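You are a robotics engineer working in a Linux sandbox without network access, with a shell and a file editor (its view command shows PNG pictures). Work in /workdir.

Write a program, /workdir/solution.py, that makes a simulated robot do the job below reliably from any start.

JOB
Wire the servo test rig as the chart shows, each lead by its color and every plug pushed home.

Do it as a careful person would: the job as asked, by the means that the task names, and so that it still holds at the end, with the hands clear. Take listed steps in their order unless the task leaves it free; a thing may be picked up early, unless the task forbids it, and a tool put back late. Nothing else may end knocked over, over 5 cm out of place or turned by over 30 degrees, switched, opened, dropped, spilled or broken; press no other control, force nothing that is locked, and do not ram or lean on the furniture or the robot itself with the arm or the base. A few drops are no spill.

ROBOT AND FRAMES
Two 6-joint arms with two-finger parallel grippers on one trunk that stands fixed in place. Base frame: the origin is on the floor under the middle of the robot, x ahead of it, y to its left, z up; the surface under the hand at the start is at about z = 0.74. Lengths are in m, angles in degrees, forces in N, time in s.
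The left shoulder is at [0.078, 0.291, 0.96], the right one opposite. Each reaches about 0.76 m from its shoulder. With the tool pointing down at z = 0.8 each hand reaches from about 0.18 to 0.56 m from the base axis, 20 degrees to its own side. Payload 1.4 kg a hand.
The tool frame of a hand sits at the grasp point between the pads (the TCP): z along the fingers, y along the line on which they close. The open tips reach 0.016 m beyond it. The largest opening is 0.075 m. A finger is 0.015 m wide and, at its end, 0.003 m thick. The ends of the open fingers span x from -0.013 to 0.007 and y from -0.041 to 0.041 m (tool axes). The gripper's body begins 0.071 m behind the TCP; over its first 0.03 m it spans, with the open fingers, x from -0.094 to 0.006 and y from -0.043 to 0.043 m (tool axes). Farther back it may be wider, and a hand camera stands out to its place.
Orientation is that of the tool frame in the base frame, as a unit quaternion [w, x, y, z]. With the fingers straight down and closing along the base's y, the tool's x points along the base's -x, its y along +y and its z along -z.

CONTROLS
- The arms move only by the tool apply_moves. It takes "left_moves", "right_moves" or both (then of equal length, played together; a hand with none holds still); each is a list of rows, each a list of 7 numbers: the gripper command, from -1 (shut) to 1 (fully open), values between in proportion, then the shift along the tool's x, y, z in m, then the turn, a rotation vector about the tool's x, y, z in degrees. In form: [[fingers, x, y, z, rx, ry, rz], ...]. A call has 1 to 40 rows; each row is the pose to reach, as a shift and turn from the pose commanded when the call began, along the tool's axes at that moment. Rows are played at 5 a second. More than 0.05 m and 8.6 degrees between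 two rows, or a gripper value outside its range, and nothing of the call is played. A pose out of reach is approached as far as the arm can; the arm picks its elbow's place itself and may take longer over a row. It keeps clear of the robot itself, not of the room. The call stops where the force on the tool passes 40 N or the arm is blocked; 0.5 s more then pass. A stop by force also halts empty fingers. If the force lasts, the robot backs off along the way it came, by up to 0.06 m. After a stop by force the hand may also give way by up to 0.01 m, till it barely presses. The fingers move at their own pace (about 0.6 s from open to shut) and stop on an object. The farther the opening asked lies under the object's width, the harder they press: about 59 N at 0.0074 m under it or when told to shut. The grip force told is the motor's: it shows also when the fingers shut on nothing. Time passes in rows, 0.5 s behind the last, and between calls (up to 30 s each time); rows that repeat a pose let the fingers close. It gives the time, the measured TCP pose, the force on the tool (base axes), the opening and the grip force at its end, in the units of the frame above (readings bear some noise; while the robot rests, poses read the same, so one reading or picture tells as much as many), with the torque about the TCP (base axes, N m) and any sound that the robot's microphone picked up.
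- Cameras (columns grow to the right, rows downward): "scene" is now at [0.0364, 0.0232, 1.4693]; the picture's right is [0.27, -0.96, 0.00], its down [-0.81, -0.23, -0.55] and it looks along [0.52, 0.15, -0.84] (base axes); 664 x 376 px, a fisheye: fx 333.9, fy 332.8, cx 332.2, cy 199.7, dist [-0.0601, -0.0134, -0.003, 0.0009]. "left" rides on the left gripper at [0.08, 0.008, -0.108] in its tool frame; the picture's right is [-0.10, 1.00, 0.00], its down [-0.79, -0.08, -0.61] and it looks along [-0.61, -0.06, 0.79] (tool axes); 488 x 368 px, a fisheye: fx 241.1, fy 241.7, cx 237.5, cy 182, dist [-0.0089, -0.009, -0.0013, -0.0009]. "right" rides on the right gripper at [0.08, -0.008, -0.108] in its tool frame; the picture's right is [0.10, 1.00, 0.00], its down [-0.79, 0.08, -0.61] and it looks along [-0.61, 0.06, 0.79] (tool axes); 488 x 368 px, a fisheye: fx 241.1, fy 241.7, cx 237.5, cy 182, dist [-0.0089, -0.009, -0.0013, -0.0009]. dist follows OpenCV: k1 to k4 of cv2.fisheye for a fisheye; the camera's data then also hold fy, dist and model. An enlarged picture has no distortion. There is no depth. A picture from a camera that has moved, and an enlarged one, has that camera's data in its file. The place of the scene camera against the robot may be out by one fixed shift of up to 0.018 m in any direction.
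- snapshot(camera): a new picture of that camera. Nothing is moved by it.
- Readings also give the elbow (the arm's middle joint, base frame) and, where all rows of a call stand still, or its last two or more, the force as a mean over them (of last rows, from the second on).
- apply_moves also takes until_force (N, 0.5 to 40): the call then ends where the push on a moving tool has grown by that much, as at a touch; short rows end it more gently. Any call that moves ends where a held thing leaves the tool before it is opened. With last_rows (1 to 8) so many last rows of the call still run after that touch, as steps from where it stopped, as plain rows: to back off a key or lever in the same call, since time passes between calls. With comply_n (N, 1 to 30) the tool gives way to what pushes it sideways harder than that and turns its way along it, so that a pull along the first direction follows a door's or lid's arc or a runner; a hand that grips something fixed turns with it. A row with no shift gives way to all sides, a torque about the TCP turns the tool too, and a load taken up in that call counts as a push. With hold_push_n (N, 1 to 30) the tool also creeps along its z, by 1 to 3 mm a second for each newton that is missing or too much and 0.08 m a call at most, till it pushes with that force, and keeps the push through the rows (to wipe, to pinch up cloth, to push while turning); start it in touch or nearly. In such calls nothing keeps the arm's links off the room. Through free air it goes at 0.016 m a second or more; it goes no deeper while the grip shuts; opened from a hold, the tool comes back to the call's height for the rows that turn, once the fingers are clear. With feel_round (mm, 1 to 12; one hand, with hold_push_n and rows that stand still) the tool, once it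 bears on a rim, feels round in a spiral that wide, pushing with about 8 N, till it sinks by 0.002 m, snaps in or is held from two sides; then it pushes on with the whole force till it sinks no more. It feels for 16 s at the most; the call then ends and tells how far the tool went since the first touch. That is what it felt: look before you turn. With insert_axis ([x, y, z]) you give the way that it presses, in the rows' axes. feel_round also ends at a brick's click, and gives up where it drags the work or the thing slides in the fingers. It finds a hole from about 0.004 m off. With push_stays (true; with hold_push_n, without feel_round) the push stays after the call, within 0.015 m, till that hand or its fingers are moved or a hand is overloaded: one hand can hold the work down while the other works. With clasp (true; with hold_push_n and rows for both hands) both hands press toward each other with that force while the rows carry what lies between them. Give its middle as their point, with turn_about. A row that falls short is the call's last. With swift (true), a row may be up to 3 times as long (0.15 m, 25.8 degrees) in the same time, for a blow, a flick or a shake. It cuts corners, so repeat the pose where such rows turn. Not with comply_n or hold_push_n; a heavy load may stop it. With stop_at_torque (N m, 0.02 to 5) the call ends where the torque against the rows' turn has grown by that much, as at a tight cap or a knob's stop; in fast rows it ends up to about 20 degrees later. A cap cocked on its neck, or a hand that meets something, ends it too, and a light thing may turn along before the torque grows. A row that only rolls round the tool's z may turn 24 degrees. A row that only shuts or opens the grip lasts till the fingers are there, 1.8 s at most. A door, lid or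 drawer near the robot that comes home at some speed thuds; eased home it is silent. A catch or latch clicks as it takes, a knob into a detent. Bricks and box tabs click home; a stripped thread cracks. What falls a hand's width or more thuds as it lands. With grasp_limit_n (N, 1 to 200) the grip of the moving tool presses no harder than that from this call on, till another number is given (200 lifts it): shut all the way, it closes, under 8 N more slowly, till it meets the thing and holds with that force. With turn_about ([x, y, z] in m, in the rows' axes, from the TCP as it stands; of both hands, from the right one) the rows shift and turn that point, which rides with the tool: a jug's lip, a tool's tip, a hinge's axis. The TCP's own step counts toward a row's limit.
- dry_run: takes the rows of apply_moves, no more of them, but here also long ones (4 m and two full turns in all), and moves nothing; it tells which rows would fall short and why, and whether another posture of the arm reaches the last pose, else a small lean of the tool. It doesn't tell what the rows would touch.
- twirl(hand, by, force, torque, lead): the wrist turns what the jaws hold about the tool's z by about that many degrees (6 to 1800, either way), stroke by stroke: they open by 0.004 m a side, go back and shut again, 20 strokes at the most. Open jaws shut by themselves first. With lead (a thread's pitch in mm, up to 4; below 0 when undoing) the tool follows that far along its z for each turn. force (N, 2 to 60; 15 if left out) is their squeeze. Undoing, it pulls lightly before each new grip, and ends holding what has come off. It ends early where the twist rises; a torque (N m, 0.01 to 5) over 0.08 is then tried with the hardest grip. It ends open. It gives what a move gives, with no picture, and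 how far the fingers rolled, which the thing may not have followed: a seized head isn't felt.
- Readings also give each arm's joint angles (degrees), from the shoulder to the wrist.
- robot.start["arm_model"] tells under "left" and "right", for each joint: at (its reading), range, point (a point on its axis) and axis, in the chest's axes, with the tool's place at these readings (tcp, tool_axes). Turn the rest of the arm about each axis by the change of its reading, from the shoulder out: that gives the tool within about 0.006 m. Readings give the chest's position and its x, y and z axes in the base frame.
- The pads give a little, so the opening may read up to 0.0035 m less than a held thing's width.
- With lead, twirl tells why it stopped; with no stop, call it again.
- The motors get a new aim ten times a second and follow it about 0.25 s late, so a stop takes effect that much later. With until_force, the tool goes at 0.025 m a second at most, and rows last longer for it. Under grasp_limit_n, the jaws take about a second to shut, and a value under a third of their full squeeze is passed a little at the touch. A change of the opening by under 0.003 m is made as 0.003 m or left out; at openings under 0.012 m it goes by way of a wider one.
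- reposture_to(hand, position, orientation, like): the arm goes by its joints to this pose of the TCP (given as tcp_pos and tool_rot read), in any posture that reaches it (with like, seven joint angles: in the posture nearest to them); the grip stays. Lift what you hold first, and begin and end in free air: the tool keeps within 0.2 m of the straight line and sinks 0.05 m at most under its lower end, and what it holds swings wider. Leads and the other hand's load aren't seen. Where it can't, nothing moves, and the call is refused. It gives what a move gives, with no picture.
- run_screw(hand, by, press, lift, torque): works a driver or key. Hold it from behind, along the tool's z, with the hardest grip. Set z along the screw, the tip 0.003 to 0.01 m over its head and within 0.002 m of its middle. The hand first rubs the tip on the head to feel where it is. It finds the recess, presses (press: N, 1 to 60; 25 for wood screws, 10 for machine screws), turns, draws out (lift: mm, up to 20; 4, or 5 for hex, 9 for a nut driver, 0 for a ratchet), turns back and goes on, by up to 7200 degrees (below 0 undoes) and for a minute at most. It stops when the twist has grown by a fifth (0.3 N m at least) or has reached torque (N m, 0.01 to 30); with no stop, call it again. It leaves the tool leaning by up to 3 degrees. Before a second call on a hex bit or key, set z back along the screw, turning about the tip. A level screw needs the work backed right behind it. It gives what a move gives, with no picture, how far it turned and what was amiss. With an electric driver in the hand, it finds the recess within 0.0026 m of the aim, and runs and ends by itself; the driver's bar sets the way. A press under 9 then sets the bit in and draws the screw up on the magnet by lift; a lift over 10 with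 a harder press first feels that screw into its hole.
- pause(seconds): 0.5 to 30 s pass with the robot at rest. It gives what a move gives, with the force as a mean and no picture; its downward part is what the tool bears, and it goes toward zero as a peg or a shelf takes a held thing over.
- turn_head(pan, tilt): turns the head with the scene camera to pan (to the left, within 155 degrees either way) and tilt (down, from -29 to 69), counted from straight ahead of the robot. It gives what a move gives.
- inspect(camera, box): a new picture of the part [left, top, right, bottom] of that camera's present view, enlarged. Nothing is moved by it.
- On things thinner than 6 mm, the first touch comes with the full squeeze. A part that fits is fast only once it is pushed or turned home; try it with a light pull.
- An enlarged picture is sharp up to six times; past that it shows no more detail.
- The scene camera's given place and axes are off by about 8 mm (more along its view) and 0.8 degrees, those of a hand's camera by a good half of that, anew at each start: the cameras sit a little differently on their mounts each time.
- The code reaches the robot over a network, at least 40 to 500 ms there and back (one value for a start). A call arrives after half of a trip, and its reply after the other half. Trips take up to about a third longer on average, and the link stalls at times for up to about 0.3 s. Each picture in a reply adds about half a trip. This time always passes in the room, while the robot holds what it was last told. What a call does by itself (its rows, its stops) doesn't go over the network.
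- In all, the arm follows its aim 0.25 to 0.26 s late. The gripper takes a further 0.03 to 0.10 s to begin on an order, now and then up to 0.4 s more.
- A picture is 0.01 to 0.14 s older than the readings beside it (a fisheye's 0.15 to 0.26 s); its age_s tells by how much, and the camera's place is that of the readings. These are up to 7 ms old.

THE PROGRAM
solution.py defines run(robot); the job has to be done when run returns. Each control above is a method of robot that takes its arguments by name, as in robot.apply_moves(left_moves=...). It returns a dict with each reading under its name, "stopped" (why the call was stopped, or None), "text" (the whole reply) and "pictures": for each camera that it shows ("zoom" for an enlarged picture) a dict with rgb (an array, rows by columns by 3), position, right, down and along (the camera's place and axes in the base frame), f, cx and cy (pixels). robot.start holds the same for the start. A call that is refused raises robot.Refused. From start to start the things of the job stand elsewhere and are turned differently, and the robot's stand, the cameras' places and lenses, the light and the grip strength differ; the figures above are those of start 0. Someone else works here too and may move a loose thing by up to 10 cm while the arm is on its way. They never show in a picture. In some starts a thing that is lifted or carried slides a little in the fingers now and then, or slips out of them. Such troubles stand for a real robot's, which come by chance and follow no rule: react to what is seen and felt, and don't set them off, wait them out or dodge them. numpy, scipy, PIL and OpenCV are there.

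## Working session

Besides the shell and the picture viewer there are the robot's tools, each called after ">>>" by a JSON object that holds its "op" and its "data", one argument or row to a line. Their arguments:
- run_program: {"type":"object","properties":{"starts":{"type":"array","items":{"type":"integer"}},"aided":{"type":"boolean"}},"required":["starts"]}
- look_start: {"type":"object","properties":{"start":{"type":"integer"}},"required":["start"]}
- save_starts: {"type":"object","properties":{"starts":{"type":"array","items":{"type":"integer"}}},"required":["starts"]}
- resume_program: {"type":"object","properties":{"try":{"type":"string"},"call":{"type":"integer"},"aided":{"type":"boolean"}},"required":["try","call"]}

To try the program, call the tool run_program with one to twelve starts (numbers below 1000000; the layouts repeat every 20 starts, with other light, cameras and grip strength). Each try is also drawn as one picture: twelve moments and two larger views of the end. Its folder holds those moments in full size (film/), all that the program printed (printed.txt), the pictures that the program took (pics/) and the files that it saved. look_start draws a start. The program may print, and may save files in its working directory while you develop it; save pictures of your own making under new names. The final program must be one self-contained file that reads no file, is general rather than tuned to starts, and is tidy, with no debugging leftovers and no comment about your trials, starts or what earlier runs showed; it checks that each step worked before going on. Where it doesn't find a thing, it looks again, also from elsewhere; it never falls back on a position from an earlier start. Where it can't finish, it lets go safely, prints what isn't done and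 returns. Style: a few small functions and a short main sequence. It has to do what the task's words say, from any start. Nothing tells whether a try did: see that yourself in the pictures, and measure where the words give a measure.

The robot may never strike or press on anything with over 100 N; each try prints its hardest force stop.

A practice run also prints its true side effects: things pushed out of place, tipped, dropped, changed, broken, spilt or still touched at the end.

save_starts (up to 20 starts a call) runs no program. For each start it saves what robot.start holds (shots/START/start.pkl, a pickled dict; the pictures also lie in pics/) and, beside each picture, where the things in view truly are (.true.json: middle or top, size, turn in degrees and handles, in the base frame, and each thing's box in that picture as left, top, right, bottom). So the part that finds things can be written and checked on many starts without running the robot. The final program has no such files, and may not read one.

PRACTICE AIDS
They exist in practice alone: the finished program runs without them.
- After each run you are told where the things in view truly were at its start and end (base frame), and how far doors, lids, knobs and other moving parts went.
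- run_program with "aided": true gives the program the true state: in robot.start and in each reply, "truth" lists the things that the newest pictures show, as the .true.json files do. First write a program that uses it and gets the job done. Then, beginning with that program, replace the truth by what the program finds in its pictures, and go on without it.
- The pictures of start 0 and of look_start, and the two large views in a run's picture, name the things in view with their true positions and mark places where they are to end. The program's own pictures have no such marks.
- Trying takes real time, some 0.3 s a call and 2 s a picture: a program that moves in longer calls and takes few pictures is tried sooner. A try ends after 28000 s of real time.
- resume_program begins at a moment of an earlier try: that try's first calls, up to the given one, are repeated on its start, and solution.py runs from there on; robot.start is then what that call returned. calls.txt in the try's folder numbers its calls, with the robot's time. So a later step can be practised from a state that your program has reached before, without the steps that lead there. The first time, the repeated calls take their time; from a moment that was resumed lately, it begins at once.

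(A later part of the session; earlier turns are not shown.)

```bash
cd /workdir && sed -n 1,520p solution.py
```

```text
"""Wire the servo test rig: six leads, each into its two sockets as the chart shows."""
from collections import Counter, namedtuple
from contextlib import contextmanager, suppress
from functools import cache, partial
from itertools import product, takewhile

import cv2
import numpy as np
from numpy.linalg import inv, norm
from scipy.ndimage import distance_transform_edt, gaussian_filter1d, maximum_filter
from scipy.optimize import least_squares
from scipy.spatial.transform import Rotation

# The rig's frame: origin in the middle of the row of sockets, x into the devices, y left, z up.
TABLE_Z, TABLE_EDGE = 0.74, -0.29
SOCKET_Z = 0.776
DEVICE_TOP = 0.07
SOCKET_Y = 0.3425 - np.cumsum([0, 71, 48, 81, 85, 50, 50, 71, 48, 62, 48, 71]) / 1000
BARREL, FLAT, BLOCK = (0.0035, 0.0035), (0.00695, 0.00315), (0.00685, 0.0048)
HOLES = [BARREL] * 3 + [FLAT, BARREL, FLAT] + [BLOCK] * 6      # half width, half height
PLATE = (0.012, 0.010)
POWER_OUT, STOP_IN, STOP_OUT, FORCE_DATA, MOTOR_POWER, MOTOR_SENSOR, MOTOR_BUS, \
    SHOULDER_IN, SHOULDER_OUT, ELBOW_IN, ELBOW_OUT, WRIST_IN = range(12)
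CHART = {"red": (POWER_OUT, STOP_IN), "orange": (STOP_OUT, MOTOR_POWER),
         "white": (FORCE_DATA, MOTOR_SENSOR), "blue": (MOTOR_BUS, SHOULDER_IN),
         "green": (SHOULDER_OUT, ELBOW_IN), "yellow": (ELBOW_OUT, WRIST_IN)}
COLOUR_OF = {socket: colour for colour, sockets in CHART.items() for socket in sockets}

# A plug's frame: origin in the middle of its body, x towards its pin, z up.
BODY_LENGTH, BODY_HEIGHT, SLEEVE_LENGTH = 0.030, 0.014, 0.011
ROUNDING, SLEEVE_RADII = 0.0026, (0.0043, 0.0028)
BODY_WIDTH = dict(red=0.014, orange=0.014, white=0.017, blue=0.017, green=0.017, yellow=0.017)
PIN_LENGTH = dict(red=0.009, orange=0.009, white=0.008, blue=0.012, green=0.012, yellow=0.012)

LYING_Z = TABLE_Z + BODY_HEIGHT / 2
# A finger's sections in the tool's frame: z, x of its front, thickness.
FINGER = [(0.016, -0.0038, 0.003), (0.003, -0.0153, 0.0053), (-0.009, -0.023, 0.0075), (-0.07, -0.07, 0.036)]
FINGER_BACK = 0.007
FULL_OPENING, EMPTY = 0.075, 0.0007


class Setback(Exception):
    """A step did not work. Once the weights add up to 3, it is no use while things lie as they do."""

    def __init__(self, reason, weight=1):
        super().__init__(reason)
        self.weight = weight


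# ---------------------------------------------------------------- poses

def pose(rot, pos):
    out = np.eye(4)
    out[:3, :3], out[:3, 3] = rot, pos
    return out


def step(x=0.0, y=0.0, z=0.0, rx=0.0, ry=0.0, rz=0.0):
    """The pose of a shift and a rotation vector."""
    return pose(cv2.Rodrigues(np.array([rx, ry, rz], float))[0], (x, y, z))


def as_step(t):
    return np.r_[t[:3, 3], Rotation.from_matrix(t[:3, :3]).as_rotvec()]


def transform(t, points):
    return np.asarray(points) @ t[:3, :3].T + t[:3, 3]


def apart(a, b):
    return norm(a[:3, 3] - b[:3, 3])


def heading(t):
    return np.arctan2(t[1, 0], t[0, 0])


def leaning(degrees):
    """The tool pointing down, leant forward."""
    return step(ry=np.pi - np.radians(degrees))


def grid(a, b):
    return np.meshgrid(a, b, indexing="ij")


def lattice(frame, reach, pitch):
    """Shifts on a grid that reaches so far along the frame's axes."""
    ranges = [np.arange(-r, r + pitch / 2, pitch) for r in reach]
    return np.stack(np.meshgrid(*ranges), -1).reshape(-1, 3) @ frame[:3, :3].T


def minimised(misses, x, scale):
    """The values near x with the least squared misses."""
    return x + scale * least_squares(lambda v: misses(x + scale * v), 0 * x, max_nfev=20).x


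def softened(misses):
    """Large misses count little."""
    return np.sign(misses) * np.sqrt(np.log1p(misses ** 2))


# ---------------------------------------------------------------- arms

class Arm:
    """One arm. Poses are true ones: the readings are corrected by the joints' learnt zero errors."""
    JOINTS, ELBOW, WRIST = [0, 1, 3, 4, 5, 6], 2, 3
    FRICTION = np.radians([0.45, 1.2, 1.0, 1.3, 0.8, 0.8])     # how far each joint trails its aim
    STIFFNESS = np.array([80, 80, 80, 10, 10, 10])            # N m / rad
    MARGINS = np.radians([[4, 4], [4, 4], [20, 6], [6, 4], [10, 10], [4, 4]])
    PARKED = np.radians([-80, 0, 95, 55, 90, 0])

    def __init__(self, robot, side):
        self.robot, self.side = robot, side
        model, chest = robot.start["arm_model"][side], np.array(robot.start["chest position"])
        self.q0 = np.radians(model["at"])[self.JOINTS]
        self.limits = np.radians(model["range"])[self.JOINTS] + self.MARGINS * (1, -1)
        self.pivots = np.array(model["point"])[self.JOINTS] + chest
        self.axes = np.array([a / norm(a) for a in np.array(model["axis"])[self.JOINTS]])
        self.tool0 = pose(Rotation.from_matrix(np.transpose(model["tool_axes"])).as_matrix(),
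                          model["tcp"] + chest)
        self.zero_error, self.extra_lead = np.zeros(6), np.zeros((2, 6))
        self.opening, self.hold, self.table, self.snapped = FULL_OPENING, None, None, False
        self.read(robot.start)
        self.q_aim = self.q
        self.mount = inv(self.tool) @ camera_pose(robot.start["pictures"][side])

    def forward(self, q):
        """The tool's pose and Jacobian at these joint angles."""
        t, pivots, axes = np.eye(4), [], []
        for pivot, axis, angle in zip(self.pivots, self.axes, q - self.q0):
            pivots.append(transform(t, pivot))
            axes.append(t[:3, :3] @ axis)
            rot = cv2.Rodrigues(axis * angle)[0]
            t = t @ pose(rot, pivot - rot @ pivot)
        t = t @ self.tool0
        return t, np.c_[np.cross(axes, t[:3, 3] - pivots), axes].T

    def inverse(self, goal, q):
        """The joint angles near q that give this pose, or None."""
        for _ in range(25):
            t, jac = self.forward(q)
            error = np.r_[goal[:3, 3] - t[:3, 3], as_step(goal @ inv(t))[3:]]
            if norm(error) < 2e-5:
                return q
            change = np.linalg.solve(jac.T @ jac + 1e-5 * np.eye(6), jac.T @ error)
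            q = q + change * min(1, 0.4 / abs(change).max())
        return None

    def bearing(self, place):
        """The direction of a place as seen from the shoulder."""
        x, y = place[:2, 3] - self.pivots[0, :2]
        return np.arctan2(y, x)

    def solve(self, goal):
        """The motor angles for a true pose, or None if it is out of reach."""
        q = self.inverse(goal, np.r_[self.bearing(goal) * self.axes[0, 2], np.radians([35, 105, 25, 90, 0])])
        if q is None:
            return None
        q = q - self.zero_error
        x, y, z = transform(self.forward(q)[0], (0, 0, -0.19))          # the wrist keeps off the trunk
        cramped = x < 0.225 and abs(y) < 0.5 and (z < 1.0 or q[self.ELBOW] > 2.5)
        return None if cramped or np.any((q < self.limits[:, 0]) | (q > self.limits[:, 1])) else q

    def reaches(self, *goals):
        return all(self.solve(goal) is not None for goal in goals)

    def joints_for(self, goal):
        q = self.solve(goal)
        if q is None:
            raise Setback("out of reach", 2)
        return q

    def read(self, reply):
        w, *xyz = reply[self.side + "_tool_rot"]
        measured = pose(Rotation.from_quat([*xyz, w]).as_matrix(), reply[self.side + "_tcp_pos"])
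        coarse = np.radians(reply[self.side + "_joint angles"])[self.JOINTS]
        fine = self.inverse(measured, coarse)
        self.q = coarse if fine is None else fine
        self.width = reply[self.side + "_grip_width"]
        self.snapped |= any(line.startswith("heard") and "snap" in line for line in reply["text"].splitlines())

    def call(self, control, **arguments):
        try:
            reply = control(**arguments)
        except self.robot.Refused as refusal:
            raise Setback(str(refusal))
        self.read(reply)
        return reply

    @property
    def tool(self):
        return self.forward(self.q + self.zero_error)[0]

    def between(self, a, b):
        """Motor angles from a on to b, no farther apart than two rows may be."""
        change = as_step(inv(self.forward(a)[0]) @ self.forward(b)[0])
        if norm(change[:3]) < 0.045 and norm(change[3:]) < 0.125 and abs(b - a).max() < 0.2:
            return [b]
        return self.between(a, (a + b) / 2) + self.between((a + b) / 2, b)

    def play(self, path):
        """Send motor angles as rows."""
        fingers = 2 * self.opening / FULL_OPENING - 1
        path = [q for a, b in zip([self.q_aim, *path], path) for q in self.between(a, b)]
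        while path:
            back = inv(self.forward(self.q_aim)[0])
            steps = takewhile(lambda s: norm(s[3:]) < 1.8, (as_step(back @ self.forward(q)[0]) for q in path[:40]))
            rows = [[fingers, *s[:3].tolist(), *np.degrees(s[3:]).tolist()] for s in steps]
            reply = self.call(self.robot.apply_moves, **{self.side + "_moves": rows})
            self.q_aim, path = self.q if reply["stopped"] else path[len(rows) - 1], path[len(rows):]
            if reply["stopped"]:
                raise Setback(reply["stopped"])
            if "out of reach" in reply["text"]:
                self.posture(self.q)
                raise Setback("out of reach", 2)

    def route(self, goals, stride):
        """Motor angles through these poses, in straight lines where the arm can."""
        path, last = [], self.forward(self.q_aim + self.zero_error)[0]
        for goal in goals:
            shift, turn = goal[:3, 3] - last[:3, 3], as_step(inv(last) @ goal)[3:]
            count = int(max(norm(shift) / stride, norm(turn) / 0.11)) + 1
            path += [self.solve(step(*shift * share) @ last @ step(0, 0, 0, *turn * share))
                     for share in np.arange(1, count + 1) / count]
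            last = goal
        return [q for q in path[:-1] if q is not None] + [self.joints_for(last)]

    def move(self, *goals, stride=0.035):
        path = [self.q] + self.route(goals, stride)
        self.play(path[1:] + [path[-1] + 0.7 * self.FRICTION * np.tanh((path[-1] - path[-2]) / 0.005)])

    def glide(self, *goals, stride=0.025):
        """A move smoothed over the six rows that a hanging lead takes for a swing, so that it hangs still."""
        path = self.route(goals, stride)
        path = [self.q_aim] * 5 + path + path[-1:] * 5
        self.play([np.mean(path[row:row + 6], axis=0) for row in range(len(path) - 5)])

    def approach(self, want, back):
        """Come to these motor angles from want + back, each joint one way and led by its friction."""
        falls = back > 0.002
        way, leads = np.where(falls, -1, 1), (np.int32(falls), np.arange(6))
        end = want + way * self.FRICTION + self.extra_lead[leads]
        start = end - way * (np.maximum(abs(back), self.FRICTION) + 2 * self.FRICTION)
        self.play([(self.q_aim + start) / 2, start, start,
                   *(start + (end - start) * share for share in (0.35, 0.6, 0.75, 0.87, 0.95, 1))])
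        self.extra_lead[leads] += 0.4 * np.clip(want - self.q, -0.015, 0.015)
        self.extra_lead = np.clip(self.extra_lead, -0.03, 0.03)

    def posture(self, q):
        """Go to these motor angles, whatever the arm was last told."""
        goal = self.forward(q)[0]
        reply = self.call(self.robot.reposture_to, hand=self.side, position=goal[:3, 3].tolist(),
                          orientation=np.roll(Rotation.from_matrix(goal[:3, :3]).as_quat(), 1).tolist(),
                          like=np.insert(np.degrees(q), 2, 0).tolist())
        self.q_aim = self.q if reply["stopped"] else q

    def park(self):
        """Swing out of the scene camera's way; tells whether the arm got there."""
        try:
            self.posture(self.PARKED)
        except Setback:
            with suppress(Setback):
                self.play([np.r_[self.q[0], self.PARKED[1:]], self.PARKED])
        return abs(self.q - self.PARKED).max() < 0.2

    def grip(self, opening):
        """Let the joints go slack where they stand, and set the fingers."""
        self.opening = opening
        self.play([self.q] * 3)

    def look(self, point, half_angle):
        """A picture from the hand's camera, once the arm is at rest."""
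        self.call(self.robot.pause, seconds=0.5)
        camera = self.tool @ self.mount
        view = View(zoom(self.robot, self.side, camera, point, half_angle), camera, self.table)
        view.q, view.tool, view.width = self.q, self.tool, self.width
        return view


# ---------------------------------------------------------------- pictures

def camera_pose(picture):
    axes = np.transpose([picture["right"], picture["down"], picture["along"]])
    return pose(Rotation.from_matrix(axes).as_matrix(), picture["position"])


class View:
    """An enlarged (undistorted) picture with its camera's pose."""

    def __init__(self, picture, camera, table):
        self.rgb = picture["rgb"].astype(np.float32)
        self.f, self.centre = picture["f"], np.array([picture["cx"], picture["cy"]])
        self.camera, self.table = camera, table

    def project(self, frame, points):
        p = transform(inv(self.camera) @ frame, points)
        return p[..., :2] / np.maximum(p[..., 2:], 1e-3) * self.f + self.centre

    def sample(self, image, frame, points):
        """The image's values at these points; NaN outside of it."""
        uv = self.project(frame, points).reshape(len(points), -1, 2).astype(np.float32)
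        values = cv2.remap(image, uv, None, cv2.INTER_LINEAR, borderValue=(np.nan,) * 4)
        return values.reshape(points.shape[:-1] + image.shape[2:])

    def outline(self, frame, solids):
        """How much of each pixel these convex solids cover."""
        mask = np.zeros(self.rgb.shape[:2], np.uint8)
        for corners in solids:
            hull = cv2.convexHull((self.project(frame, corners) * 16).clip(-1e6, 1e6).astype(np.int32))
            cv2.fillConvexPoly(mask, hull, 1, cv2.LINE_8, 4)
        return mask


def zoom(robot, name, camera, point, half_angle):
    """An enlarged picture round a point, from a camera with this pose."""
    lens = robot.start["pictures"][name]
    x, y, z = transform(inv(camera), point)
    ray = np.array([x, y]) * np.arctan2(np.hypot(x, y), z) / np.hypot(x, y)
    middle, half = ray * lens["f"] + (lens["cx"], lens["cy"]), np.radians(half_angle) * lens["f"]
    size = np.array(lens["rgb"].shape[1::-1])
    middle = np.clip(middle, half, size - half)
    return robot.inspect(camera=name, box=[int(v) for v in (*middle - half, *middle + half)])["pictures"]["zoom"]


def table_colour(views, rig):
    x, y = grid(np.arange(-0.28, -0.04, 0.004), np.arange(-0.5, 0.5, 0.004))
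    points = np.dstack([x, y, 0 * x + TABLE_Z - SOCKET_Z])
    return np.nanpercentile([view.sample(view.rgb, rig, points) for view in views], 60, axis=(0, 1, 2))


def finger_solids(width):
    """Both fingers as convex pieces in the tool's frame."""
    rings = [[(x, y, z) for x in (front, FINGER_BACK) for y in (width / 2, width / 2 + thick)]
             for z, front, thick in FINGER]
    return [np.array(a + b) * (1, side, 1) for a, b in zip(rings, rings[1:]) for side in (1, -1)]


# ---------------------------------------------------------------- finding the rig

def rig_edges():
    """Short pieces of the plates' and holes' outlines: middle, way from light to dark, half length, socket."""
    pieces = []
    for socket, (y, hole) in enumerate(zip(SOCKET_Y, HOLES)):
        for axis in (0, 1):
            along, half = np.eye(3)[2 - axis], PLATE[1 - axis] / 2 - 0.001
            for out in (np.eye(3)[1 + axis], -np.eye(3)[1 + axis]):
                pieces += [((0, y, 0) + out * PLATE[axis] + along * s, out, half, socket) for s in (-half, half)]
                pieces.append(((0, y, 0) + out * hole[axis], -out,
                               0.0007 if hole == BARREL else hole[1 - axis] - 0.001, socket))
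    return [np.array(column) for column in zip(*pieces)]


EDGES = rig_edges()


def match_plates(view, rig, guesses, reach, hidden=None):
    """Slide the pattern of plates over the picture; gives the best of the guesses, shifted to fit."""
    n = int(reach * 1000)
    z, y = grid(np.arange(-14 - n, 15 + n) / 1000, np.arange(-360 - n, 361 + n) / 1000)
    pattern = np.zeros(y.shape, np.float32)
    for middle, hole in zip(SOCKET_Y, HOLES):
        for (w, h), value in ((np.add(PLATE, 0.003), -1), (PLATE, 1), (hole, -1)):
            pattern[(abs(y - middle) < w) & (abs(z) < h)] = value
    pattern[pattern > 0] = (pattern < 0).sum() / (pattern > 0).sum()
    light = np.log(view.rgb.min(2) + 12)
    if hidden is not None:
        light[hidden > 0] = np.nan
    best = (-np.inf, rig)
    for guess in guesses:
        front = view.sample(light, rig @ guess, np.dstack([0 * y, y, z]))
        known = np.isfinite(front).astype(np.float32)
        front = np.nan_to_num(front)
        front = np.clip(front - cv2.blur(front, (15, 15)) / (cv2.blur(known, (15, 15)) + 1e-3), -0.25, 0.25)
        score = cv2.matchTemplate(front * known, pattern[n:-n, n:-n], cv2.TM_CCORR)
        _, top, _, (col, row) = cv2.minMaxLoc(score)
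        if top > best[0]:
            best = (top, rig @ guess @ step(0, (col - n) / 1000, (row - n) / 1000))
    return best[1]


def find_edges(view, rig, reach, hidden):
    """For each piece of outline: whether it shows, and how far off it lies."""
    middle, out, half, socket = EDGES
    across = np.arange(-reach - 0.0006, reach + 0.00061, 0.0001)
    along = np.cross(out, (1, 0, 0))[:, None] * half[:, None, None] * np.linspace(-1, 1, 9)[:, None]
    points = (middle[:, None] + out[:, None] * across[:, None])[:, :, None] + along[:, None]
    rgb = view.sample(view.rgb, rig, points)
    light = np.where(np.isin(socket, (STOP_IN, STOP_OUT))[:, None, None], rgb[..., 2], rgb[..., 0])
    seen = np.isfinite(light).all((1, 2))
    if hidden is not None:
        seen &= view.sample(hidden.astype(np.float32), rig, points[:, len(across) // 2]).sum(1) == 0
    light = np.nan_to_num(light)
    fall = -7.5 * gaussian_filter1d(light, 3, axis=1, order=1) / (light.max((1, 2), keepdims=True) + 12)
    fall = np.sort(fall, axis=2)[:, :, :7].mean(2)
    peak = fall[:, 6:-6].argmax(1) + 6
    before, top, after = (fall[np.arange(len(fall)), peak + k] for k in (-1, 0, 1))
    offset = across[peak] + 0.00005 * (before - after) / np.minimum(before - 2 * top + after, -1e-9)
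    return seen & (top > 0.03) & (top >= before) & (top >= after), offset


def fit_rig(view, rig, doubt, reaches, hidden=None):
    """The rig's pose that fits the plates' edges, and the number of edges that agree with it.
    doubt: how far off the given pose may be, in metres and radians."""
    middle, out = EDGES[:2]
    pivot = step(y=np.clip((inv(rig) @ view.camera)[1, 3], -0.34, 0.34))
    spread = np.r_[np.repeat(doubt, 3), 0.0002]

    def moved(x):
        return rig @ pivot @ step(*x[:6]) @ inv(pivot)

    def misses(x):
        back = inv(moved(x))
        eye = transform(back, view.camera[:3, 3])
        rays = transform(back, found) - eye
        return ((eye - rays * eye[0] / rays[:, :1] - middle[seen]) * out[seen]).sum(1) - x[6]

    x = np.zeros(7)
    for reach in reaches:
        seen, offset = find_edges(view, moved(x), reach, hidden)
        found = transform(moved(x), (middle + out * offset[:, None])[seen])
        x = minimised(lambda v: softened(np.r_[misses(v) * 5 / reach, v / spread]), x, spread)
    return moved(x), int((abs(misses(x)) < reach / 3).sum())


def sight_rig(view, rig, reach, hidden, least):
    """The rig's pose in a hand camera's view, sought so far round the given one; None if too few edges show."""
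    pivot = step(y=(inv(rig) @ view.camera)[1, 3])
    guesses = [pivot @ step(x=x, rx=roll) @ inv(pivot)
               for x in np.arange(-reach, reach + 0.001, 0.005) for roll in np.linspace(-3, 3, 7) * reach]
    rig = match_plates(view, rig, guesses, reach + 0.005, hidden)
    rig, count = fit_rig(view, rig, (reach / 2, 2 * reach), (0.004, 0.003, 0.002, 0.001, 0.001), hidden)
    return rig if count >= least else None


def locate_rig(view):
    """The rig's pose in the scene camera's view, starting from the blue motor controller; and how many edges agree."""
    x, y = grid(np.arange(0.4, 0.75, 0.002), np.arange(-0.35, 0.55, 0.002))
    top = np.nan_to_num(view.sample(view.rgb, np.eye(4), np.dstack([x, y, 0 * x + SOCKET_Z + 0.025])))
    blue = np.float32((top[..., 2] > 1.5 * top[..., 0] + 5) & (top[..., 2] > 1.15 * top[..., 1]))
    _, _, _, (col, row) = cv2.minMaxLoc(cv2.GaussianBlur(cv2.blur(blue, (80, 35)), (0, 0), 3))
    rig = step(x[row, col] - 0.025, y[row, col] - SOCKET_Y[MOTOR_SENSOR], SOCKET_Z)
    for shares, turns in ((np.arange(-0.08, 0.081, 0.008), np.arange(-10, 10.1, 0.5)),
                          (np.arange(-0.03, 0.031, 0.003), np.arange(-2, 2.1, 0.25))):
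        ray = inv(rig)[:3, :3] @ (rig[:3, 3] - view.camera[:3, 3])
        guesses = [step(*ray * share, rz=turn) for share in shares for turn in np.radians(turns)]
        rig = match_plates(view, rig, guesses, 0.035)
        rig, count = fit_rig(view, rig, (0.02, 0.015), (0.005, 0.004, 0.003, 0.002))
    return rig, count


# ---------------------------------------------------------------- calibration

def find_fingertips(arm, views):
    """Correct the camera's place on the hand by where the ends of the two dark fingers show."""
    (z0, front0, thick0), (z1, front1, thick1) = FINGER[:2]
    corners = np.array([(FINGER_BACK, thick1, z1), (FINGER_BACK, thick0, z0), (FINGER_BACK, 0, z0),
                        (front0, 0, z0), (front1, 0, z1)]) + (0, views[0].width / 2, 0)
    rim, out = [], []
    for side, k, share in product((1, -1), range(4), np.linspace(0.15, 0.85, 6)):
        a, b = corners[k:k + 2] * (1, side, 1)
        rim.append(a + share * (b - a))
        normal = side * np.cross(rim[-1] - arm.mount[:3, 3], b - a)
        out.append(normal / norm(normal))
    lights = [np.log(cv2.GaussianBlur(view.rgb[..., 0], (0, 0), 0.8) + 8) for view in views]
    shift = np.zeros(3)
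    for reach, pitch, probe in ((0.02, 0.0015, 0.001), (0.003, 0.0005, 0.0005), (0.001, 0.0002, 0.0003)):
        shifts = shift + lattice(np.eye(4), (reach,) * 3, pitch)
        pairs = np.r_[rim + probe * np.array(out), rim - probe * np.array(out)] - shifts[:, None]
        contrast = np.mean([np.subtract(*np.split(view.sample(light, view.tool, pairs), 2, axis=1)).clip(-0.2, 0.6)
                            for view, light in zip(views, lights)], axis=0)
        shift = shifts[np.nan_to_num(contrast).mean(1).argmax()]
    arm.mount = step(*shift) @ arm.mount


def learn_errors(arms, sightings, rig):
    """The joints' zero errors and the rig's pose that explain all sightings of the rig."""
    def unpack(x):
        return step(x[0], x[1], SOCKET_Z, rz=x[2]), dict(zip(arms, x[3:].reshape(-1, 6)))

    def misses(x):
        place, zero = unpack(x)
        out = [x[3:] / np.tile(np.radians([0.7, 0.7, 0.7, 2.5, 2.5, 2.5]), len(arms))]
        for arm, q, seen in sightings:
            pivot = step(y=inv(seen)[1, 3])
            camera = arm.forward(q + zero[arm])[0] @ arm.mount
            out.append(as_step(inv(place @ pivot) @ camera @ seen @ pivot) / np.repeat([0.001, 0.01], 3))
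        return np.concatenate(out)

    first = np.r_[rig[:2, 3], heading(rig), np.concatenate([arm.zero_error for arm in arms])]
    result = least_squares(misses, first, loss="soft_l1", max_nfev=20)
    rig, zero = unpack(result.x)
    for arm in arms:
        arm.zero_error = zero[arm]
    return rig


def calibrate(arms, rig):
    """Let each hand look at the rig from several sides; gives the rig's pose as the arms find it."""
    sightings = []
    for arm, side in zip(arms, (1, -1)):
        views, inner, outer = [], side * 0.06, np.clip(rig[1, 3] + side * 0.25, -0.3, 0.4)
        for x, y, z, turn, lean in ((-0.12, outer, 0.06, 0, 25), (-0.13, outer, 0.05, 0.4, 15),
                                    (-0.13, outer, 0.05, -0.4, 15), (-0.19, inner, 0.08, 0, 18),
                                    (-0.12, inner, 0.05, 0, 28)):
            goal = step(rig[0, 3] + x, y, SOCKET_Z + z, rz=turn) @ leaning(lean)
            with suppress(Setback):
                arm.move(*([] if views else [step(z=0.08) @ goal]), goal)
            views.append(arm.look(arm.tool[:3, 3], 36))
        with suppress(Setback):
            arm.move(step(z=0.08) @ goal)
        arm.park()
        find_fingertips(arm, views)
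        for view in views:
            view.camera = arm.forward(view.q + arm.zero_error)[0] @ arm.mount
            view.tool = view.camera @ inv(arm.mount)
            hidden = cv2.dilate(view.outline(view.tool, finger_solids(view.width)), np.ones((7, 7)))
            seen = sight_rig(view, rig, 0.02 if arm.zero_error.any() else 0.04, hidden, 12)
            if seen is not None:
```

```bash
cd /workdir && sed -n 520,1050p solution.py
```

```text
            if seen is not None:
                sightings.append((arm, view.q, inv(view.camera) @ seen))
                rig = learn_errors(arms, sightings, rig)
        arm.table = table_colour(views, rig)
    return rig


# ---------------------------------------------------------------- finding plugs

# How things show against the table's colour; the last two shades are those of glaring light.
SHADES = [("table", (1, 1, 1), 0), ("red", (0.84, 0.36, 0.41), 0), ("white", (0.46, 0.55, 0.70), 0),
          ("blue", (0.19, 0.40, 0.89), 0), ("green", (0.30, 0.79, 0.53), 0),
          ("orange", (0.81, 0.54, 0.25), 0), ("orange", (0.85, 0.50, 0.13), 0),
          ("yellow", (0.64, 0.67, 0.34), 0), ("yellow", (0.73, 0.67, 0.12), 0),
          ("orange", (0.70, 0.585, 0.41), 2), ("yellow", (0.54, 0.69, 0.48), 2)]


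def likeness(rgb, table, colour):
    """From 0 to 1, how much each pixel has a lead's colour."""
    relative = (rgb + 1) / table
    level = norm(relative, axis=-1)
    off = np.array([norm(relative / level[..., None] - hue / norm(hue), axis=-1) + np.maximum(least - level, 0)
                    for _, hue, least in SHADES])
    own = np.array([name == colour for name, _, _ in SHADES])
    margin = off[~own].min(0) - off[own].min(0)
    dimmest = 1.1 if colour == "white" else 0.2
    return np.float32(np.clip(0.5 + margin / 0.12, 0, 1) * np.clip(2 * level / dimmest - 1.5, 0, 1))


def layers(view, colour):
    """What plugs are sought in: the likeness to their colour, then the picture with its shadows lifted."""
    rgb = cv2.GaussianBlur(view.rgb, (0, 0), 0.8)
    return np.dstack([likeness(rgb, view.table, colour), np.sqrt(rgb + 4)])


@cache
def plug_lines(colour):
    """A plug as rounded lines: the body's edges, then the sleeve. Gives points, directions, radii."""
    half = np.array([BODY_LENGTH, BODY_WIDTH[colour], BODY_HEIGHT]) / 2 - ROUNDING
    lines = []
    for axis, count in enumerate((6, 7, 4)):
        for signs in ((1, 1), (1, -1), (-1, 1), (-1, -1)):
            for share in np.linspace(-1, 1, 2 * count + 1)[1::2]:
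                lines.append((np.insert(np.float64(signs), axis, share) * half, np.eye(3)[axis], ROUNDING))
    for share in (0.3, 0.5, 0.7, 0.85):
        point = np.array([-BODY_LENGTH / 2 - share * SLEEVE_LENGTH, 0, 0])
        radius = np.interp(share, (0, 1), SLEEVE_RADII)
        lines += [(point, np.eye(3)[0] * way, radius) for way in (1, -1)]
    return [np.array(column) for column in zip(*lines)]


def plug_outline(view, plug, colour):
    """The lines that bound the plug in this view, with their outward normals, in the plug's frame."""
    point, along, radius = plug_lines(colour)
    eye = transform(inv(plug), view.camera[:3, 3])
    out = np.cross(along, point - eye)
    out /= norm(out, axis=1, keepdims=True)
    body = radius == ROUNDING
    out[body & ((out * point).sum(1) < 0)] *= -1
    bounds = (out @ point[body].T).max(1) < (out * point).sum(1) + 1e-6
    uv = view.project(plug, point + out * (radius[:, None] + 0.0005))
    cable = view.project(plug, [(-BODY_LENGTH / 2 - s, 0, 0) for s in np.linspace(0, 0.025, 11)])
    sleeve = norm(uv[:, None] - cable, axis=2).min(1) < 0.0045 * view.f / norm(eye)
    hull = cv2.convexHull(view.project(plug, point[body]).astype(np.float32))
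    apart = np.array([-cv2.pointPolygonTest(hull, tuple(p), True) for p in uv]) > 0.0025 * view.f / norm(eye)
    keep = np.where(body, bounds & ~sleeve, apart)
    return point[keep], along[keep], radius[keep], out[keep]


def match_plug(view, image, colour, guesses, shifts, probe):
    """The best of these poses, each under all shifts, and how well its outline parts plug from ground."""
    best = (guesses[0], -1)
    for guess in guesses:
        point, _, radius, out = plug_outline(view, guess, colour)
        rim = point + out * radius[:, None]
        pairs = transform(guess, np.r_[rim - probe * out, rim + probe * out]) + shifts[:, None]
        contrast = np.nan_to_num(np.subtract(*np.split(view.sample(image, np.eye(4), pairs), 2, axis=1)))
        parted = 0.6 * contrast[..., 0] + 0.4 * np.tanh(norm(contrast[..., 1:], axis=2) / 2)
        score = np.average(parted, axis=1, weights=1 + (radius != ROUNDING))
        if score.max() > best[1]:
            best = (step(*shifts[score.argmax()]) @ guess, score.max())
    return best


def fit_plug(view, image, colour, plug, prior, doubt, reaches=(0.0015, 0.001, 0.0007)):
    """The plug's pose that fits the edges round this one, and the share of its outline that shows.
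    doubt: how far it may lie from the prior pose, along and about the prior's axes."""
    spread, eye = np.array(doubt), view.camera[:3, 3]

    def misses(x):
        back = inv(prior @ step(*x))
        normal = np.cross(along, transform(back, found) - transform(back, eye))
        normal *= np.sign((normal * out).sum(1, keepdims=True)) / norm(normal, axis=1, keepdims=True)
        return ((transform(back, eye) - point) * normal).sum(1) - radius

    x = as_step(inv(prior) @ plug)
    for reach in reaches:
        point, along, radius, out = plug_outline(view, plug, colour)
        across = np.arange(-reach - 0.001, reach + 0.00101, 0.0001)
        points = point[:, None] + out[:, None] * (radius[:, None] + across)[..., None]
        strip = points[:, :, None] + along[:, None, None] * np.linspace(-0.001, 0.001, 5)[:, None]
        like = np.nan_to_num(view.sample(image, plug, strip)[..., 0]).mean(2)
        light = np.nan_to_num(view.sample(view.rgb, plug, strip)).mean(2)
        slope = norm(gaussian_filter1d(light, 2.5, axis=1, order=1), axis=2)[:, 10:-10]
        level = gaussian_filter1d(norm(light, axis=2), 6, axis=1)[:, 10:-10] + 10
        edge = slope / level * np.maximum(like[:, 3:-17] - like[:, 17:-3] + 0.4, 0)
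        peak = edge.argmax(1)
        seen = (edge.max(1) > 0.005) & (peak > 0) & (peak < edge.shape[1] - 1)
        peak = (slope * (abs(np.arange(slope.shape[1]) - peak[:, None]) <= 4)).argmax(1)
        found = transform(plug, points[np.arange(len(peak)), peak + 10][seen])
        point, along, radius, out = point[seen], along[seen], radius[seen], out[seen]
        x = minimised(lambda v: softened(np.r_[misses(v) * 4 / reach, v / spread]), x, spread)
        plug = prior @ step(*x)
    return plug, (abs(misses(x)) < reach / 2).sum() / len(seen)


def unrolled(plug):
    return step(*plug[:3, 3], rz=heading(plug)) @ step(ry=-np.arcsin(plug[2, 0]))


def rough_plug(view, image, colour, plug, reach, turn):
    """The plug moved along the table, and turned by so many degrees at most, to where it matches best."""
    guesses = [step(*plug[:3, 3], rz=a) @ step(*-plug[:3, 3]) @ plug for a in np.radians(np.arange(-turn, turn + 1, 6))]
    shifts = lattice(step(rz=heading(plug)), (reach, reach, 0), reach / 15)
    return match_plug(view, image, colour, guesses, shifts, reach / 15 + 0.0005)[0]


def fine_plug(view, image, colour, rough, slants, slack):
    """The fit to the best of these rolls and pitches of a rough pose, and its merit from 0 to 1."""
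    guesses = [rough @ step(rz=turn) @ step(ry=pitch) @ step(rx=roll)
               for roll, pitch in np.radians(list(slants)) for turn in (-0.06, 0, 0.06)]
    shifts = lattice(step(rz=heading(rough)), (0.004, 0.003, 0.003), 0.001)
    guess, score = match_plug(view, image, colour, guesses, shifts, 0.001)
    prior = pose(guess[:3, :3], (*guess[:2, 3], rough[2, 3]))
    plug, share = fit_plug(view, image, colour, guess, prior, (0.005, 0.005, 0.002, slack, slack, 0.05))
    return (score + share) / 2 - slack - 20 * max(rough[2, 3] - plug[2, 3] - 0.004, 0), plug


def crossed(view, colour, plug, fast):
    """Whether another lead's cable runs over this plug, or one of the fast leads runs where the fingers go."""
    x, y = grid(np.arange(-0.02, 0.0151, 0.0005), np.array([-2, 0, 2, -11, 11, -13, 13, -15, 15]) / 1000)
    top = np.nan_to_num(view.sample(view.rgb, plug, np.dstack([x, y, 0 * x + BODY_HEIGHT / 2])))
    shares = {other: likeness(top, view.table, other).mean(0) for other in CHART if other != colour}
    return any(min(share[:3].mean(), share[3:5].max()) > 0.06 or other in fast and share[3:].mean() > 0.09
               for other, share in shares.items())


def find_plug(view, colour, plug):
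    """The pose and merit of a plug near this one, seen from above. It may lie aslant on a cable, or on its side."""
    image = layers(view, colour)
    rough = rough_plug(view, image, colour, plug, 0.03, 24)
    rolls = range(-45, 46, 15) if BODY_WIDTH[colour] == BODY_HEIGHT else range(-75, 91, 15)
    merit, plug = max(fine_plug(view, image, colour, rough, [(0, 0)], 0.02),
                      fine_plug(view, image, colour, step(z=0.002) @ rough, product(rolls, range(-14, 15, 7)), 0.1),
                      key=lambda fit: fit[0])
    pitch, most = -np.arcsin(plug[2, 0]), max(plug[2, 3] - LYING_Z, 0) / (BODY_LENGTH / 2)
    plug = step(*plug[:3, 3], rz=heading(plug)) @ step(ry=np.clip(pitch, -most, most)) @ inv(unrolled(plug)) @ plug
    if merit < 0.52:
        raise Setback(f"the {colour} plug is not where it was", 2)
    return plug, merit


def refind_plug(view, colour, plug, height):
    """The pose of a plug that was found here just now, seen from close by."""
    image = layers(view, colour)
    rough = rough_plug(view, image, colour, step(z=height - plug[2, 3]) @ plug, 0.008, 6)
    merit, plug = fine_plug(view, image, colour, rough, [(0, 0)], 0.02)
    if merit < 0.35:
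        raise Setback(f"the {colour} plug has moved")
    return plug


def held_edges(view, colour, plug, rise):
    """How sharp a held plug's front and rear outlines are, if they lie so far above this pose's."""
    def edge(way, columns):
        corner = way * np.array([BODY_LENGTH / 2 - ROUNDING, 0, BODY_HEIGHT / 2 - ROUNDING])
        x, _, z = transform(inv(plug), view.camera[:3, 3]) - corner
        up = np.array([z, 0, -x]) / np.hypot(x, z)
        points = corner + (way * ROUNDING + rise)[:, None, None] * up + np.outer(columns, (0, 1, 0))
        light = np.nan_to_num(view.sample(view.rgb, plug, points)).mean(1)
        like = np.nan_to_num(view.sample(likeness(view.rgb, view.table, colour), plug, points)).mean(1)
        sharp = norm(gaussian_filter1d(light, 2, axis=0, order=1), axis=1) / (norm(light, axis=1) + 30)
        return sharp, -way * gaussian_filter1d(like, 5 if way > 0 else 8, order=1)

    sharp, coloured = edge(1, np.linspace(-0.004, 0.004, 17))
    front = np.maximum(sharp - gaussian_filter1d(sharp, 10), 0) * (0.3 + 25 * np.maximum(coloured, 0))
    if PIN_LENGTH[colour] > 0.01:                # the tip of a long pin shows just above the body's edge
        front *= 0.3 + 2 * maximum_filter(np.roll(front, -13), 7) / front.max()
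    beside = BODY_WIDTH[colour] / 2 - np.linspace(0.002, 0.0035, 7)
    rear = [np.multiply(*edge(-1, columns)) for columns in (beside, -beside)]
    return np.maximum([front, 20 * np.max(rear, axis=0)], 0.001)


def nodding(angle):
    """A plug's turn about its rear lower edge, the pin going down."""
    heel = step(-BODY_LENGTH / 2, 0, -BODY_HEIGHT / 2)
    return heel @ step(ry=angle) @ inv(heel)


def find_hold(views, colour, hold):
    """The tool's pose in the frame of the plug that it holds. The plug's edges are those that all views share."""
    rise = np.arange(-0.009, 0.009, 0.0001)
    edges = np.prod([held_edges(view, colour, view.tool @ inv(hold), rise) for view in views], axis=0)
    front, rear = rise[np.argmax(edges * np.exp(-(rise / 0.006) ** 2), axis=1)]
    x, _, z = (hold @ inv(views[0].tool) @ views[0].camera)[:3, 3]
    slide = step(*np.array([z, 0, -x]) * rear / np.hypot(x, z)) @ nodding((rear - front) / 0.023)
    return inv(slide) @ hold


# ---------------------------------------------------------------- the workplace

Plug = namedtuple("Plug", "colour pose score")
HAND_POINTS = [(x, y * side, z) for side in (1, -1) for x, y, z in (
    (-0.004, 0, 0.016), (-0.004, 0.02, 0.016), (0.007, 0.025, -0.015), (-0.04, 0.03, -0.025),
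    (-0.094, 0.043, -0.071), (0.006, 0.06, -0.071), (0.1, 0.03, -0.1))]


class Site:
    """The arms, the rig, and what the latest survey showed of the table."""
    MAP_X, MAP_Y = grid(np.arange(-0.31, -0.02, 0.002), np.arange(-0.62, 0.62, 0.002))
    MAP = np.dstack([MAP_X, MAP_Y, 0 * MAP_X + LYING_Z - SOCKET_Z])
    SCENE_Y = np.array([0.4, 0, -0.4])          # the middles of the scene camera's enlarged pictures

    def __init__(self, robot):
        self.robot, self.arms = robot, [Arm(robot, "left"), Arm(robot, "right")]
        self.seated, self.loose = set(), []
        self.wired = {}                         # for each plug that snapped home, how deep it was first seen to sit
        self.setbacks, self.resets, self.attempts, self.begun = Counter(), Counter(), [], None
        for arm in self.arms:
            arm.park()
        for pan, tilt, least in ((8, 60, 95), (20, 56, 90), (-4, 56, 85), (8, 60, 60)):
            robot.turn_head(pan=pan, tilt=tilt)
            picture = robot.inspect(camera="scene", box=[140, 50, 520, 320])["pictures"]["zoom"]
            view = View(picture, camera_pose(picture), None)
            seen, count = locate_rig(view)
            if count >= least:
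                break
        else:
            raise Setback("the rig does not show")
        self.table = table_colour([view], seen)
        self.rig = calibrate(self.arms, step(*seen[:2, 3], SOCKET_Z, rz=heading(seen)))
        self.camera = self.rig @ inv(seen) @ view.camera

    @property
    def undone(self):
        """The sockets whose plugs were not both heard to snap home and seen there."""
        return sorted(set(COLOUR_OF) - (self.seated & set(self.wired)))

    def forget(self, colour):
        """A lead has been laid out anew, so what failed with it before tells nothing now."""
        self.attempts = [plug for plug in self.attempts if plug.colour != colour]

    def local(self, place):
        """x and y in the rig's frame."""
        return (inv(self.rig) @ place)[:2, 3]

    def home(self, socket):
        """The pose of a plug that is home in this socket."""
        return self.rig @ step(-BODY_LENGTH / 2, SOCKET_Y[socket])

    def ends(self, colour):
        """The poses of this lead's plugs, loose or seated."""
        seated = [self.home(socket) for socket in CHART[colour] if socket in self.seated]
        return seated + [plug.pose for plug in self.loose if plug.colour == colour]

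    def clears(self, tool):
        """Whether the hand keeps off the devices and the seated plugs at this pose."""
        x, y, z = transform(inv(self.rig) @ tool, HAND_POINTS).T
        on_plug = any(np.any((x > -0.058) & (abs(y - SOCKET_Y[socket]) < 0.014) & (z < 0.01)) for socket in self.seated)
        return np.all((x < -0.004) | (z > DEVICE_TOP)) and not on_plug

    @contextmanager
    def using(self, arm):
        """Whatever comes of the work, the arm ends empty and parked."""
        try:
            yield
        finally:
            let_go(self, arm)

    def scene_views(self):
        middles = transform(self.rig, [(-0.15, y, -0.03) for y in self.SCENE_Y])
        return [View(zoom(self.robot, "scene", self.camera, middle, 17), self.camera, self.table) for middle in middles]

    def hand_views(self):
        views = []
        for arm, side in zip(self.arms, (1, -1)):
            for y in (0.58, 0.35, 0.12):
                goal = step(0.38, side * y, 0.9) @ leaning(20)
                with suppress(Setback):
                    arm.move(goal)
                views.append(arm.look(goal[:3, 3] - (0, 0, 0.16), 40))
            arm.park()
        return views

    def survey(self, views):
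        """Find the plugs that sit in their sockets and the loose ones."""
        self.seated, self.loose, self.distance = set(), [], {}
        for colour, sockets in CHART.items():
            images = [(view, layers(view, colour)) for view in views]
            claims = [(plug.score, plug) for plug in self.find_lead(images, colour)]
            claims += [(self.seat(images, socket), socket) for socket in sockets]
            for score, claim in sorted(claims, key=lambda claim: -claim[0])[:2]:        # a lead has two ends
                if isinstance(claim, Plug):
                    self.loose.append(claim)
                elif score > 0.5:
                    self.seated.add(claim)

    def seat(self, images, socket):
        """How sure it is that a plug sits in this socket. One that has crept out no longer counts as wired."""
        colour, home = COLOUR_OF[socket], self.home(socket)
        view, image = images[np.argmin(abs(self.SCENE_Y - SOCKET_Y[socket]))]
        shifts = lattice(self.rig, (0.008, 0.004, 0), 0.001) - 0.006 * self.rig[:3, 0]
        place, score = match_plug(view, image, colour, [home], shifts, 0.0018)
        if socket not in self.wired or score < 0.45:
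            return score - 0.1
        doubt = (0.003, 0.003, 0.0001, 0.01, 0.01, 0.05)
        depth = (inv(home) @ fit_plug(view, image, colour, place, place, doubt, (0.002, 0.0015, 0.001))[0])[0, 3]
        if self.wired[socket] is None:
            self.wired[socket] = np.clip(depth, -0.0016, 0.0008)
        if self.wired[socket] - depth > 0.0006 + 0.0001 * self.setbacks[colour]:
            del self.wired[socket]
            self.setbacks[colour] += 2
        return score + 0.4

    def find_lead(self, images, colour):
        """Note how far every place on the table is from this lead; gives its plugs there, the clearest first."""
        found, plugs, lead = [], [], np.zeros(self.MAP_X.shape, bool)
        for view, image in images:
            top = np.nan_to_num(view.sample(image, self.rig, self.MAP)[..., 0])
            lead |= cv2.blur(top, (2, 2)) > 0.55
            blob = cv2.GaussianBlur(top, (0, 0), 2.5)
            peaks = np.argwhere((blob == maximum_filter(blob, 7)) & (blob > 0.5))
            for row, col in sorted(peaks, key=lambda peak: -blob[tuple(peak)])[:5]:
                found.append(self.plug_at(view, image, colour, self.MAP[row, col]))
        self.distance[colour] = distance_transform_edt(~lead) * 0.002
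        for plug in sorted(found, key=lambda plug: -plug.score):
            new = all(apart(plug.pose, other.pose) > 0.015 for other in plugs)
            ends = [self.local(plug.pose @ step(x=way * BODY_LENGTH / 2))[0] for way in (1, -1)]
            if new and plug.score > 0.6 and TABLE_EDGE < np.mean(ends) and max(ends) < 0:
                plugs.append(plug)
        return plugs

    def plug_at(self, view, image, colour, point):
        guesses = [self.rig @ step(*point, rz=turn) for turn in np.radians(np.arange(0, 360, 15))]
        guess, _ = match_plug(view, image, colour, guesses, lattice(self.rig, (0.009, 0.009, 0), 0.003), 0.003)
        guesses = [guess @ step(rz=turn + flip) for turn in np.radians(np.arange(-12, 13, 4)) for flip in (0, np.pi)]
        guess, score = match_plug(view, image, colour, guesses, lattice(self.rig, (0.005, 0.005, 0), 0.001), 0.0018)
        return Plug(colour, guess, float(score))

    def room(self, place, colours):
        """How far a plug here would lie from the leads of these colours."""
        x, y, _ = transform(inv(self.rig) @ place, [(along, 0, 0) for along in (-0.012, 0, 0.012)]).T
        cell = [np.clip(np.int32((value - axis[0]) / 0.002), 0, len(axis) - 1)
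                for value, axis in ((x, self.MAP_X[:, 0]), (y, self.MAP_Y[0]))]
        return min(self.distance[colour][tuple(cell)].min() for colour in colours)


# ---------------------------------------------------------------- handling plugs

def holding(lean, x):
    """The tool in a plug's frame, leaning so far, with its fingertips at x along the plug."""
    low = np.max(np.array([FINGER_BACK, FINGER[0][1]]) * np.sin(np.radians(lean)))
    return step(x, 0, low - 0.0033) @ leaning(lean) @ step(z=-FINGER[0][0])


HOLD = holding(32, -0.0055)             # for plugging in: the slanting fingers clear the devices
HOLDS = [HOLD] + [step(rz=turn) @ holding(lean, 0) for turn, lean in (
    (0, 8), (np.pi, 32), (np.pi, 8), (0, -18), (np.pi, -18))]
PAD_GIVE = 0.0011
HANG = 0.41                             # the height from which a lead hangs clear of the table


def look_at(arm, plug, hold):
    """Hover over a plug with the fingers half open, and take a picture."""
    arm.opening = BODY_WIDTH[plug.colour] + 0.018
    above = step(z=0.05) @ plug.pose @ hold
    leans = (0.35, 0.17) if hold[2, 2] > -0.9 else ()
    hover = next((above @ step(ry=lean) for lean in leans if arm.reaches(above @ step(ry=lean))), above)
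    arm.move(step(z=0.1) @ hover, hover)
    return arm.look(plug.pose[:3, 3], 24)


def take(arm, colour, place, hold):
    """Bring the fingers round a plug and shut them; gives the tool's pose in its frame."""
    def miss():
        return as_step(inv(unrolled(place)) @ arm.tool @ inv(hold))

    arm.move(step(z=0.025) @ unrolled(place) @ hold)
    height = place[2, 3]
    for count in range(12):
        goal = step(z=0 if count else 0.007) @ unrolled(place) @ hold
        want = arm.joints_for(goal)
        with suppress(Setback):
            arm.approach(want, arm.joints_for(step(z=0.015) @ goal) - want)
        room = np.array([0.002, 0.003, 0.0016, 0.1, 0.1, 0.1]) * (1 + count / 15)
        if count % 4 == 0 or np.all(abs(miss()) < room):
            place = refind_plug(arm.look(place[:3, 3], 16), colour, place, height)
            if np.all(abs(miss()) < room):
                arm.grip(0)
                return step(*miss() * (1, 0, 1, 0, 1, 0)) @ hold        # the pads centre the plug
    raise Setback(f"the fingers do not get round the {colour} plug", 2)


def pick(site, arm, plug, hold):
    """Take hold of a loose plug; the more setbacks its lead has had, the less freely it needs to lie."""
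    view, wary = look_at(arm, plug, hold), max(1 - site.setbacks[plug.colour] / 10, 0)
    place, merit = find_plug(view, plug.colour, plug.pose)
    if merit < 0.52 + 0.2 * wary or wary and crossed(view, plug.colour, place, [COLOUR_OF[s] for s in site.seated]):
        raise Setback(f"the {plug.colour} plug does not lie free", 3)
    hold = take(arm, plug.colour, place, hold)
    if abs(arm.width + PAD_GIVE - BODY_WIDTH[plug.colour]) > 0.0012:
        on_side = abs(arm.width + PAD_GIVE - BODY_HEIGHT) < 0.0008
        raise Setback(f"the {plug.colour} plug does not sit right in the fingers", 3 if on_side else 2)
    arm.hold = hold


def pinch(arm, cable, hold):
    """Take hold of a cable, with the fingertips set lightly on the table."""
    arm.opening = 0.03
    goal = step(z=TABLE_Z - LYING_Z) @ cable.pose @ hold
    arm.move(step(z=0.15) @ goal @ step(ry=-0.2), step(z=0.03) @ goal)
    want = arm.joints_for(goal)
    arm.approach(want, arm.joints_for(step(z=0.015) @ goal) - want)
    arm.grip(0)
    if not EMPTY < arm.width < 0.005:
        raise Setback(f"the {cable.colour} cable is not in the fingers")
    arm.hold = hold


def aloft(site, arm, x, y, height, turn=None):
    """The tool so high over this point of the rig's frame, tipped up as the wrist needs it there.
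    It points away from the shoulder, or as near to the given turn as the arm can."""
    place = site.rig @ step(np.clip(x, -0.16, -0.075), y)
    easy = arm.bearing(place)
    poses = [step(*place[:2, 3], TABLE_Z + height, rz=angle) @ leaning(20 + 125 * height)
             for angle in np.linspace(easy if turn is None else turn, easy, 7)]
    return next(filter(arm.reaches, poses), poses[-1])


def aloft_near(site, arm, x, y, height, turn=None):
    """The same, moved along the row towards the shoulder as far as the arm needs."""
    shoulder = site.local(step(*arm.pivots[0]))[1]
    poses = (aloft(site, arm, x, nearer, height, turn) for nearer in np.linspace(y, shoulder, 9))
    return next(filter(arm.reaches, poses), aloft(site, arm, x, y, height))


def carry(site, arm, goal):
    """Take the tool to a pose near by, just over the cables; the lead's other end stays where it is."""
    here, there = (np.minimum(site.local(place), (-0.11, np.inf)) for place in (arm.tool, goal))
    arm.move(step(z=0.03) @ arm.tool, aloft(site, arm, *0.8 * here + 0.2 * there, 0.11),
             aloft(site, arm, *there, 0.11), step(z=0.03) @ goal, goal, stride=0.025)


def hoist(site, arm, foot):
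    """Lift a lead till it hangs free, over the place where its other end lies."""
    x, y = site.local(foot)
    arm.glide(step(z=0.06) @ arm.tool, aloft_near(site, arm, x + 0.025, y, HANG, 0), stride=0.02)
    if arm.width < EMPTY:
        raise Setback("the lead has slipped out")


def landing(site, arm, spot, aside):
    """The way down to a spot for a hanging lead, whose other end is to touch down so far to the spot's left.
    Drawn a little back and aside, that end falls over the way that the cable is bent, and lies flat."""
    y = site.local(spot)[1]
    return [aloft(site, arm, x, y + share * aside, height, heading(spot)) for x, share, height in (
        (-0.08, 1, HANG), (-0.08, 1, 0.37), (-0.115, 0.6, 0.32), (-0.125, 0.3, 0.2), (-0.105, 0, 0.08))]


def land(site, arm, spot, aside):
    above, *down = landing(site, arm, spot, aside)
    arm.glide(above)
    arm.glide(*down, stride=0.015)


def lay_down(site, arm):
    """Lower the held plug onto the table, clear of the devices; nearer to the shoulder if the arm needs that."""
    plug = arm.tool @ inv(arm.hold)
    x, y, z = plug[:3, 3] + site.rig[:3, 0] * min(-0.07 - site.local(plug)[0], 0)
    easier = np.array([0.38 - x, arm.pivots[0, 1] / 2 - y, -heading(arm.tool @ inv(HOLD))])
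    for dx, dy, turn in np.outer((0, 0.15, 0.4, 1), easier):
        above, near, down = (step(x + dx, y + dy, height, rz=heading(plug) + turn) @ arm.hold
                             for height in (z, LYING_Z + 0.008, LYING_Z - 0.002))
        with suppress(Setback):
            if arm.reaches(down):
                arm.move(above, near, stride=0.02)
                arm.move(down, stride=0.004)
        if (arm.tool @ inv(arm.hold))[2, 3] < LYING_Z + 0.015 or arm.width < EMPTY:
            return


def let_go(site, arm):
    """Lay down what the hand holds, draw the fingers out along themselves, rise clear of the cables, and park."""
    if arm.hold is not None and arm.width > EMPTY:
        lay_down(site, arm)
    arm.hold = None
    with suppress(Setback):
        arm.grip(min(arm.width + 0.012, FULL_OPENING))
    with suppress(Setback):
        arm.move(step(z=0.005) @ arm.tool @ step(z=-0.03), stride=0.015)
    for count in range(4):
        x, y = site.local(arm.tool)
        ups = [step(ahead, 0, 0.11) @ arm.tool @ step(ry=lean) for ahead in (0, 0.03, 0.06) for lean in (-0.2, 0, 0.2)]
        ups.insert(1, aloft_near(site, arm, min(x, -0.11), y, 0.17))
        with suppress(Setback):
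            arm.move(*list(filter(arm.reaches, ups))[count:count + 1])
        if (arm.tool[2, 3] > TABLE_Z + 0.09 or count == 3) and arm.park():
            return


def over_table(site, arm, socket):
    """Two poses in front of a socket where the camera sees a held plug against the table."""
    places = [(site.home(socket) @ step(-back, 0, 0.04), lean) for back, lean in ((0.125, 10), (0.1, 4))]
    return [step(*place[:3, 3], rz=arm.bearing(place) / 2) @ leaning(lean) for place, lean in places]


class Insertion:
    """A held plug on its way into a socket."""
    SWING = np.radians(1.5)          # the last millimetres are a swing of the wrist alone

    def __init__(self, site, arm, socket):
        self.site, self.arm, self.socket, self.rig = site, arm, socket, site.rig
        self.colour = COLOUR_OF[socket]
        self.pin = PIN_LENGTH[self.colour]

    @property
    def mouth(self):
        return self.rig @ step(y=SOCKET_Y[self.socket])

    @property
    def tip(self):
```

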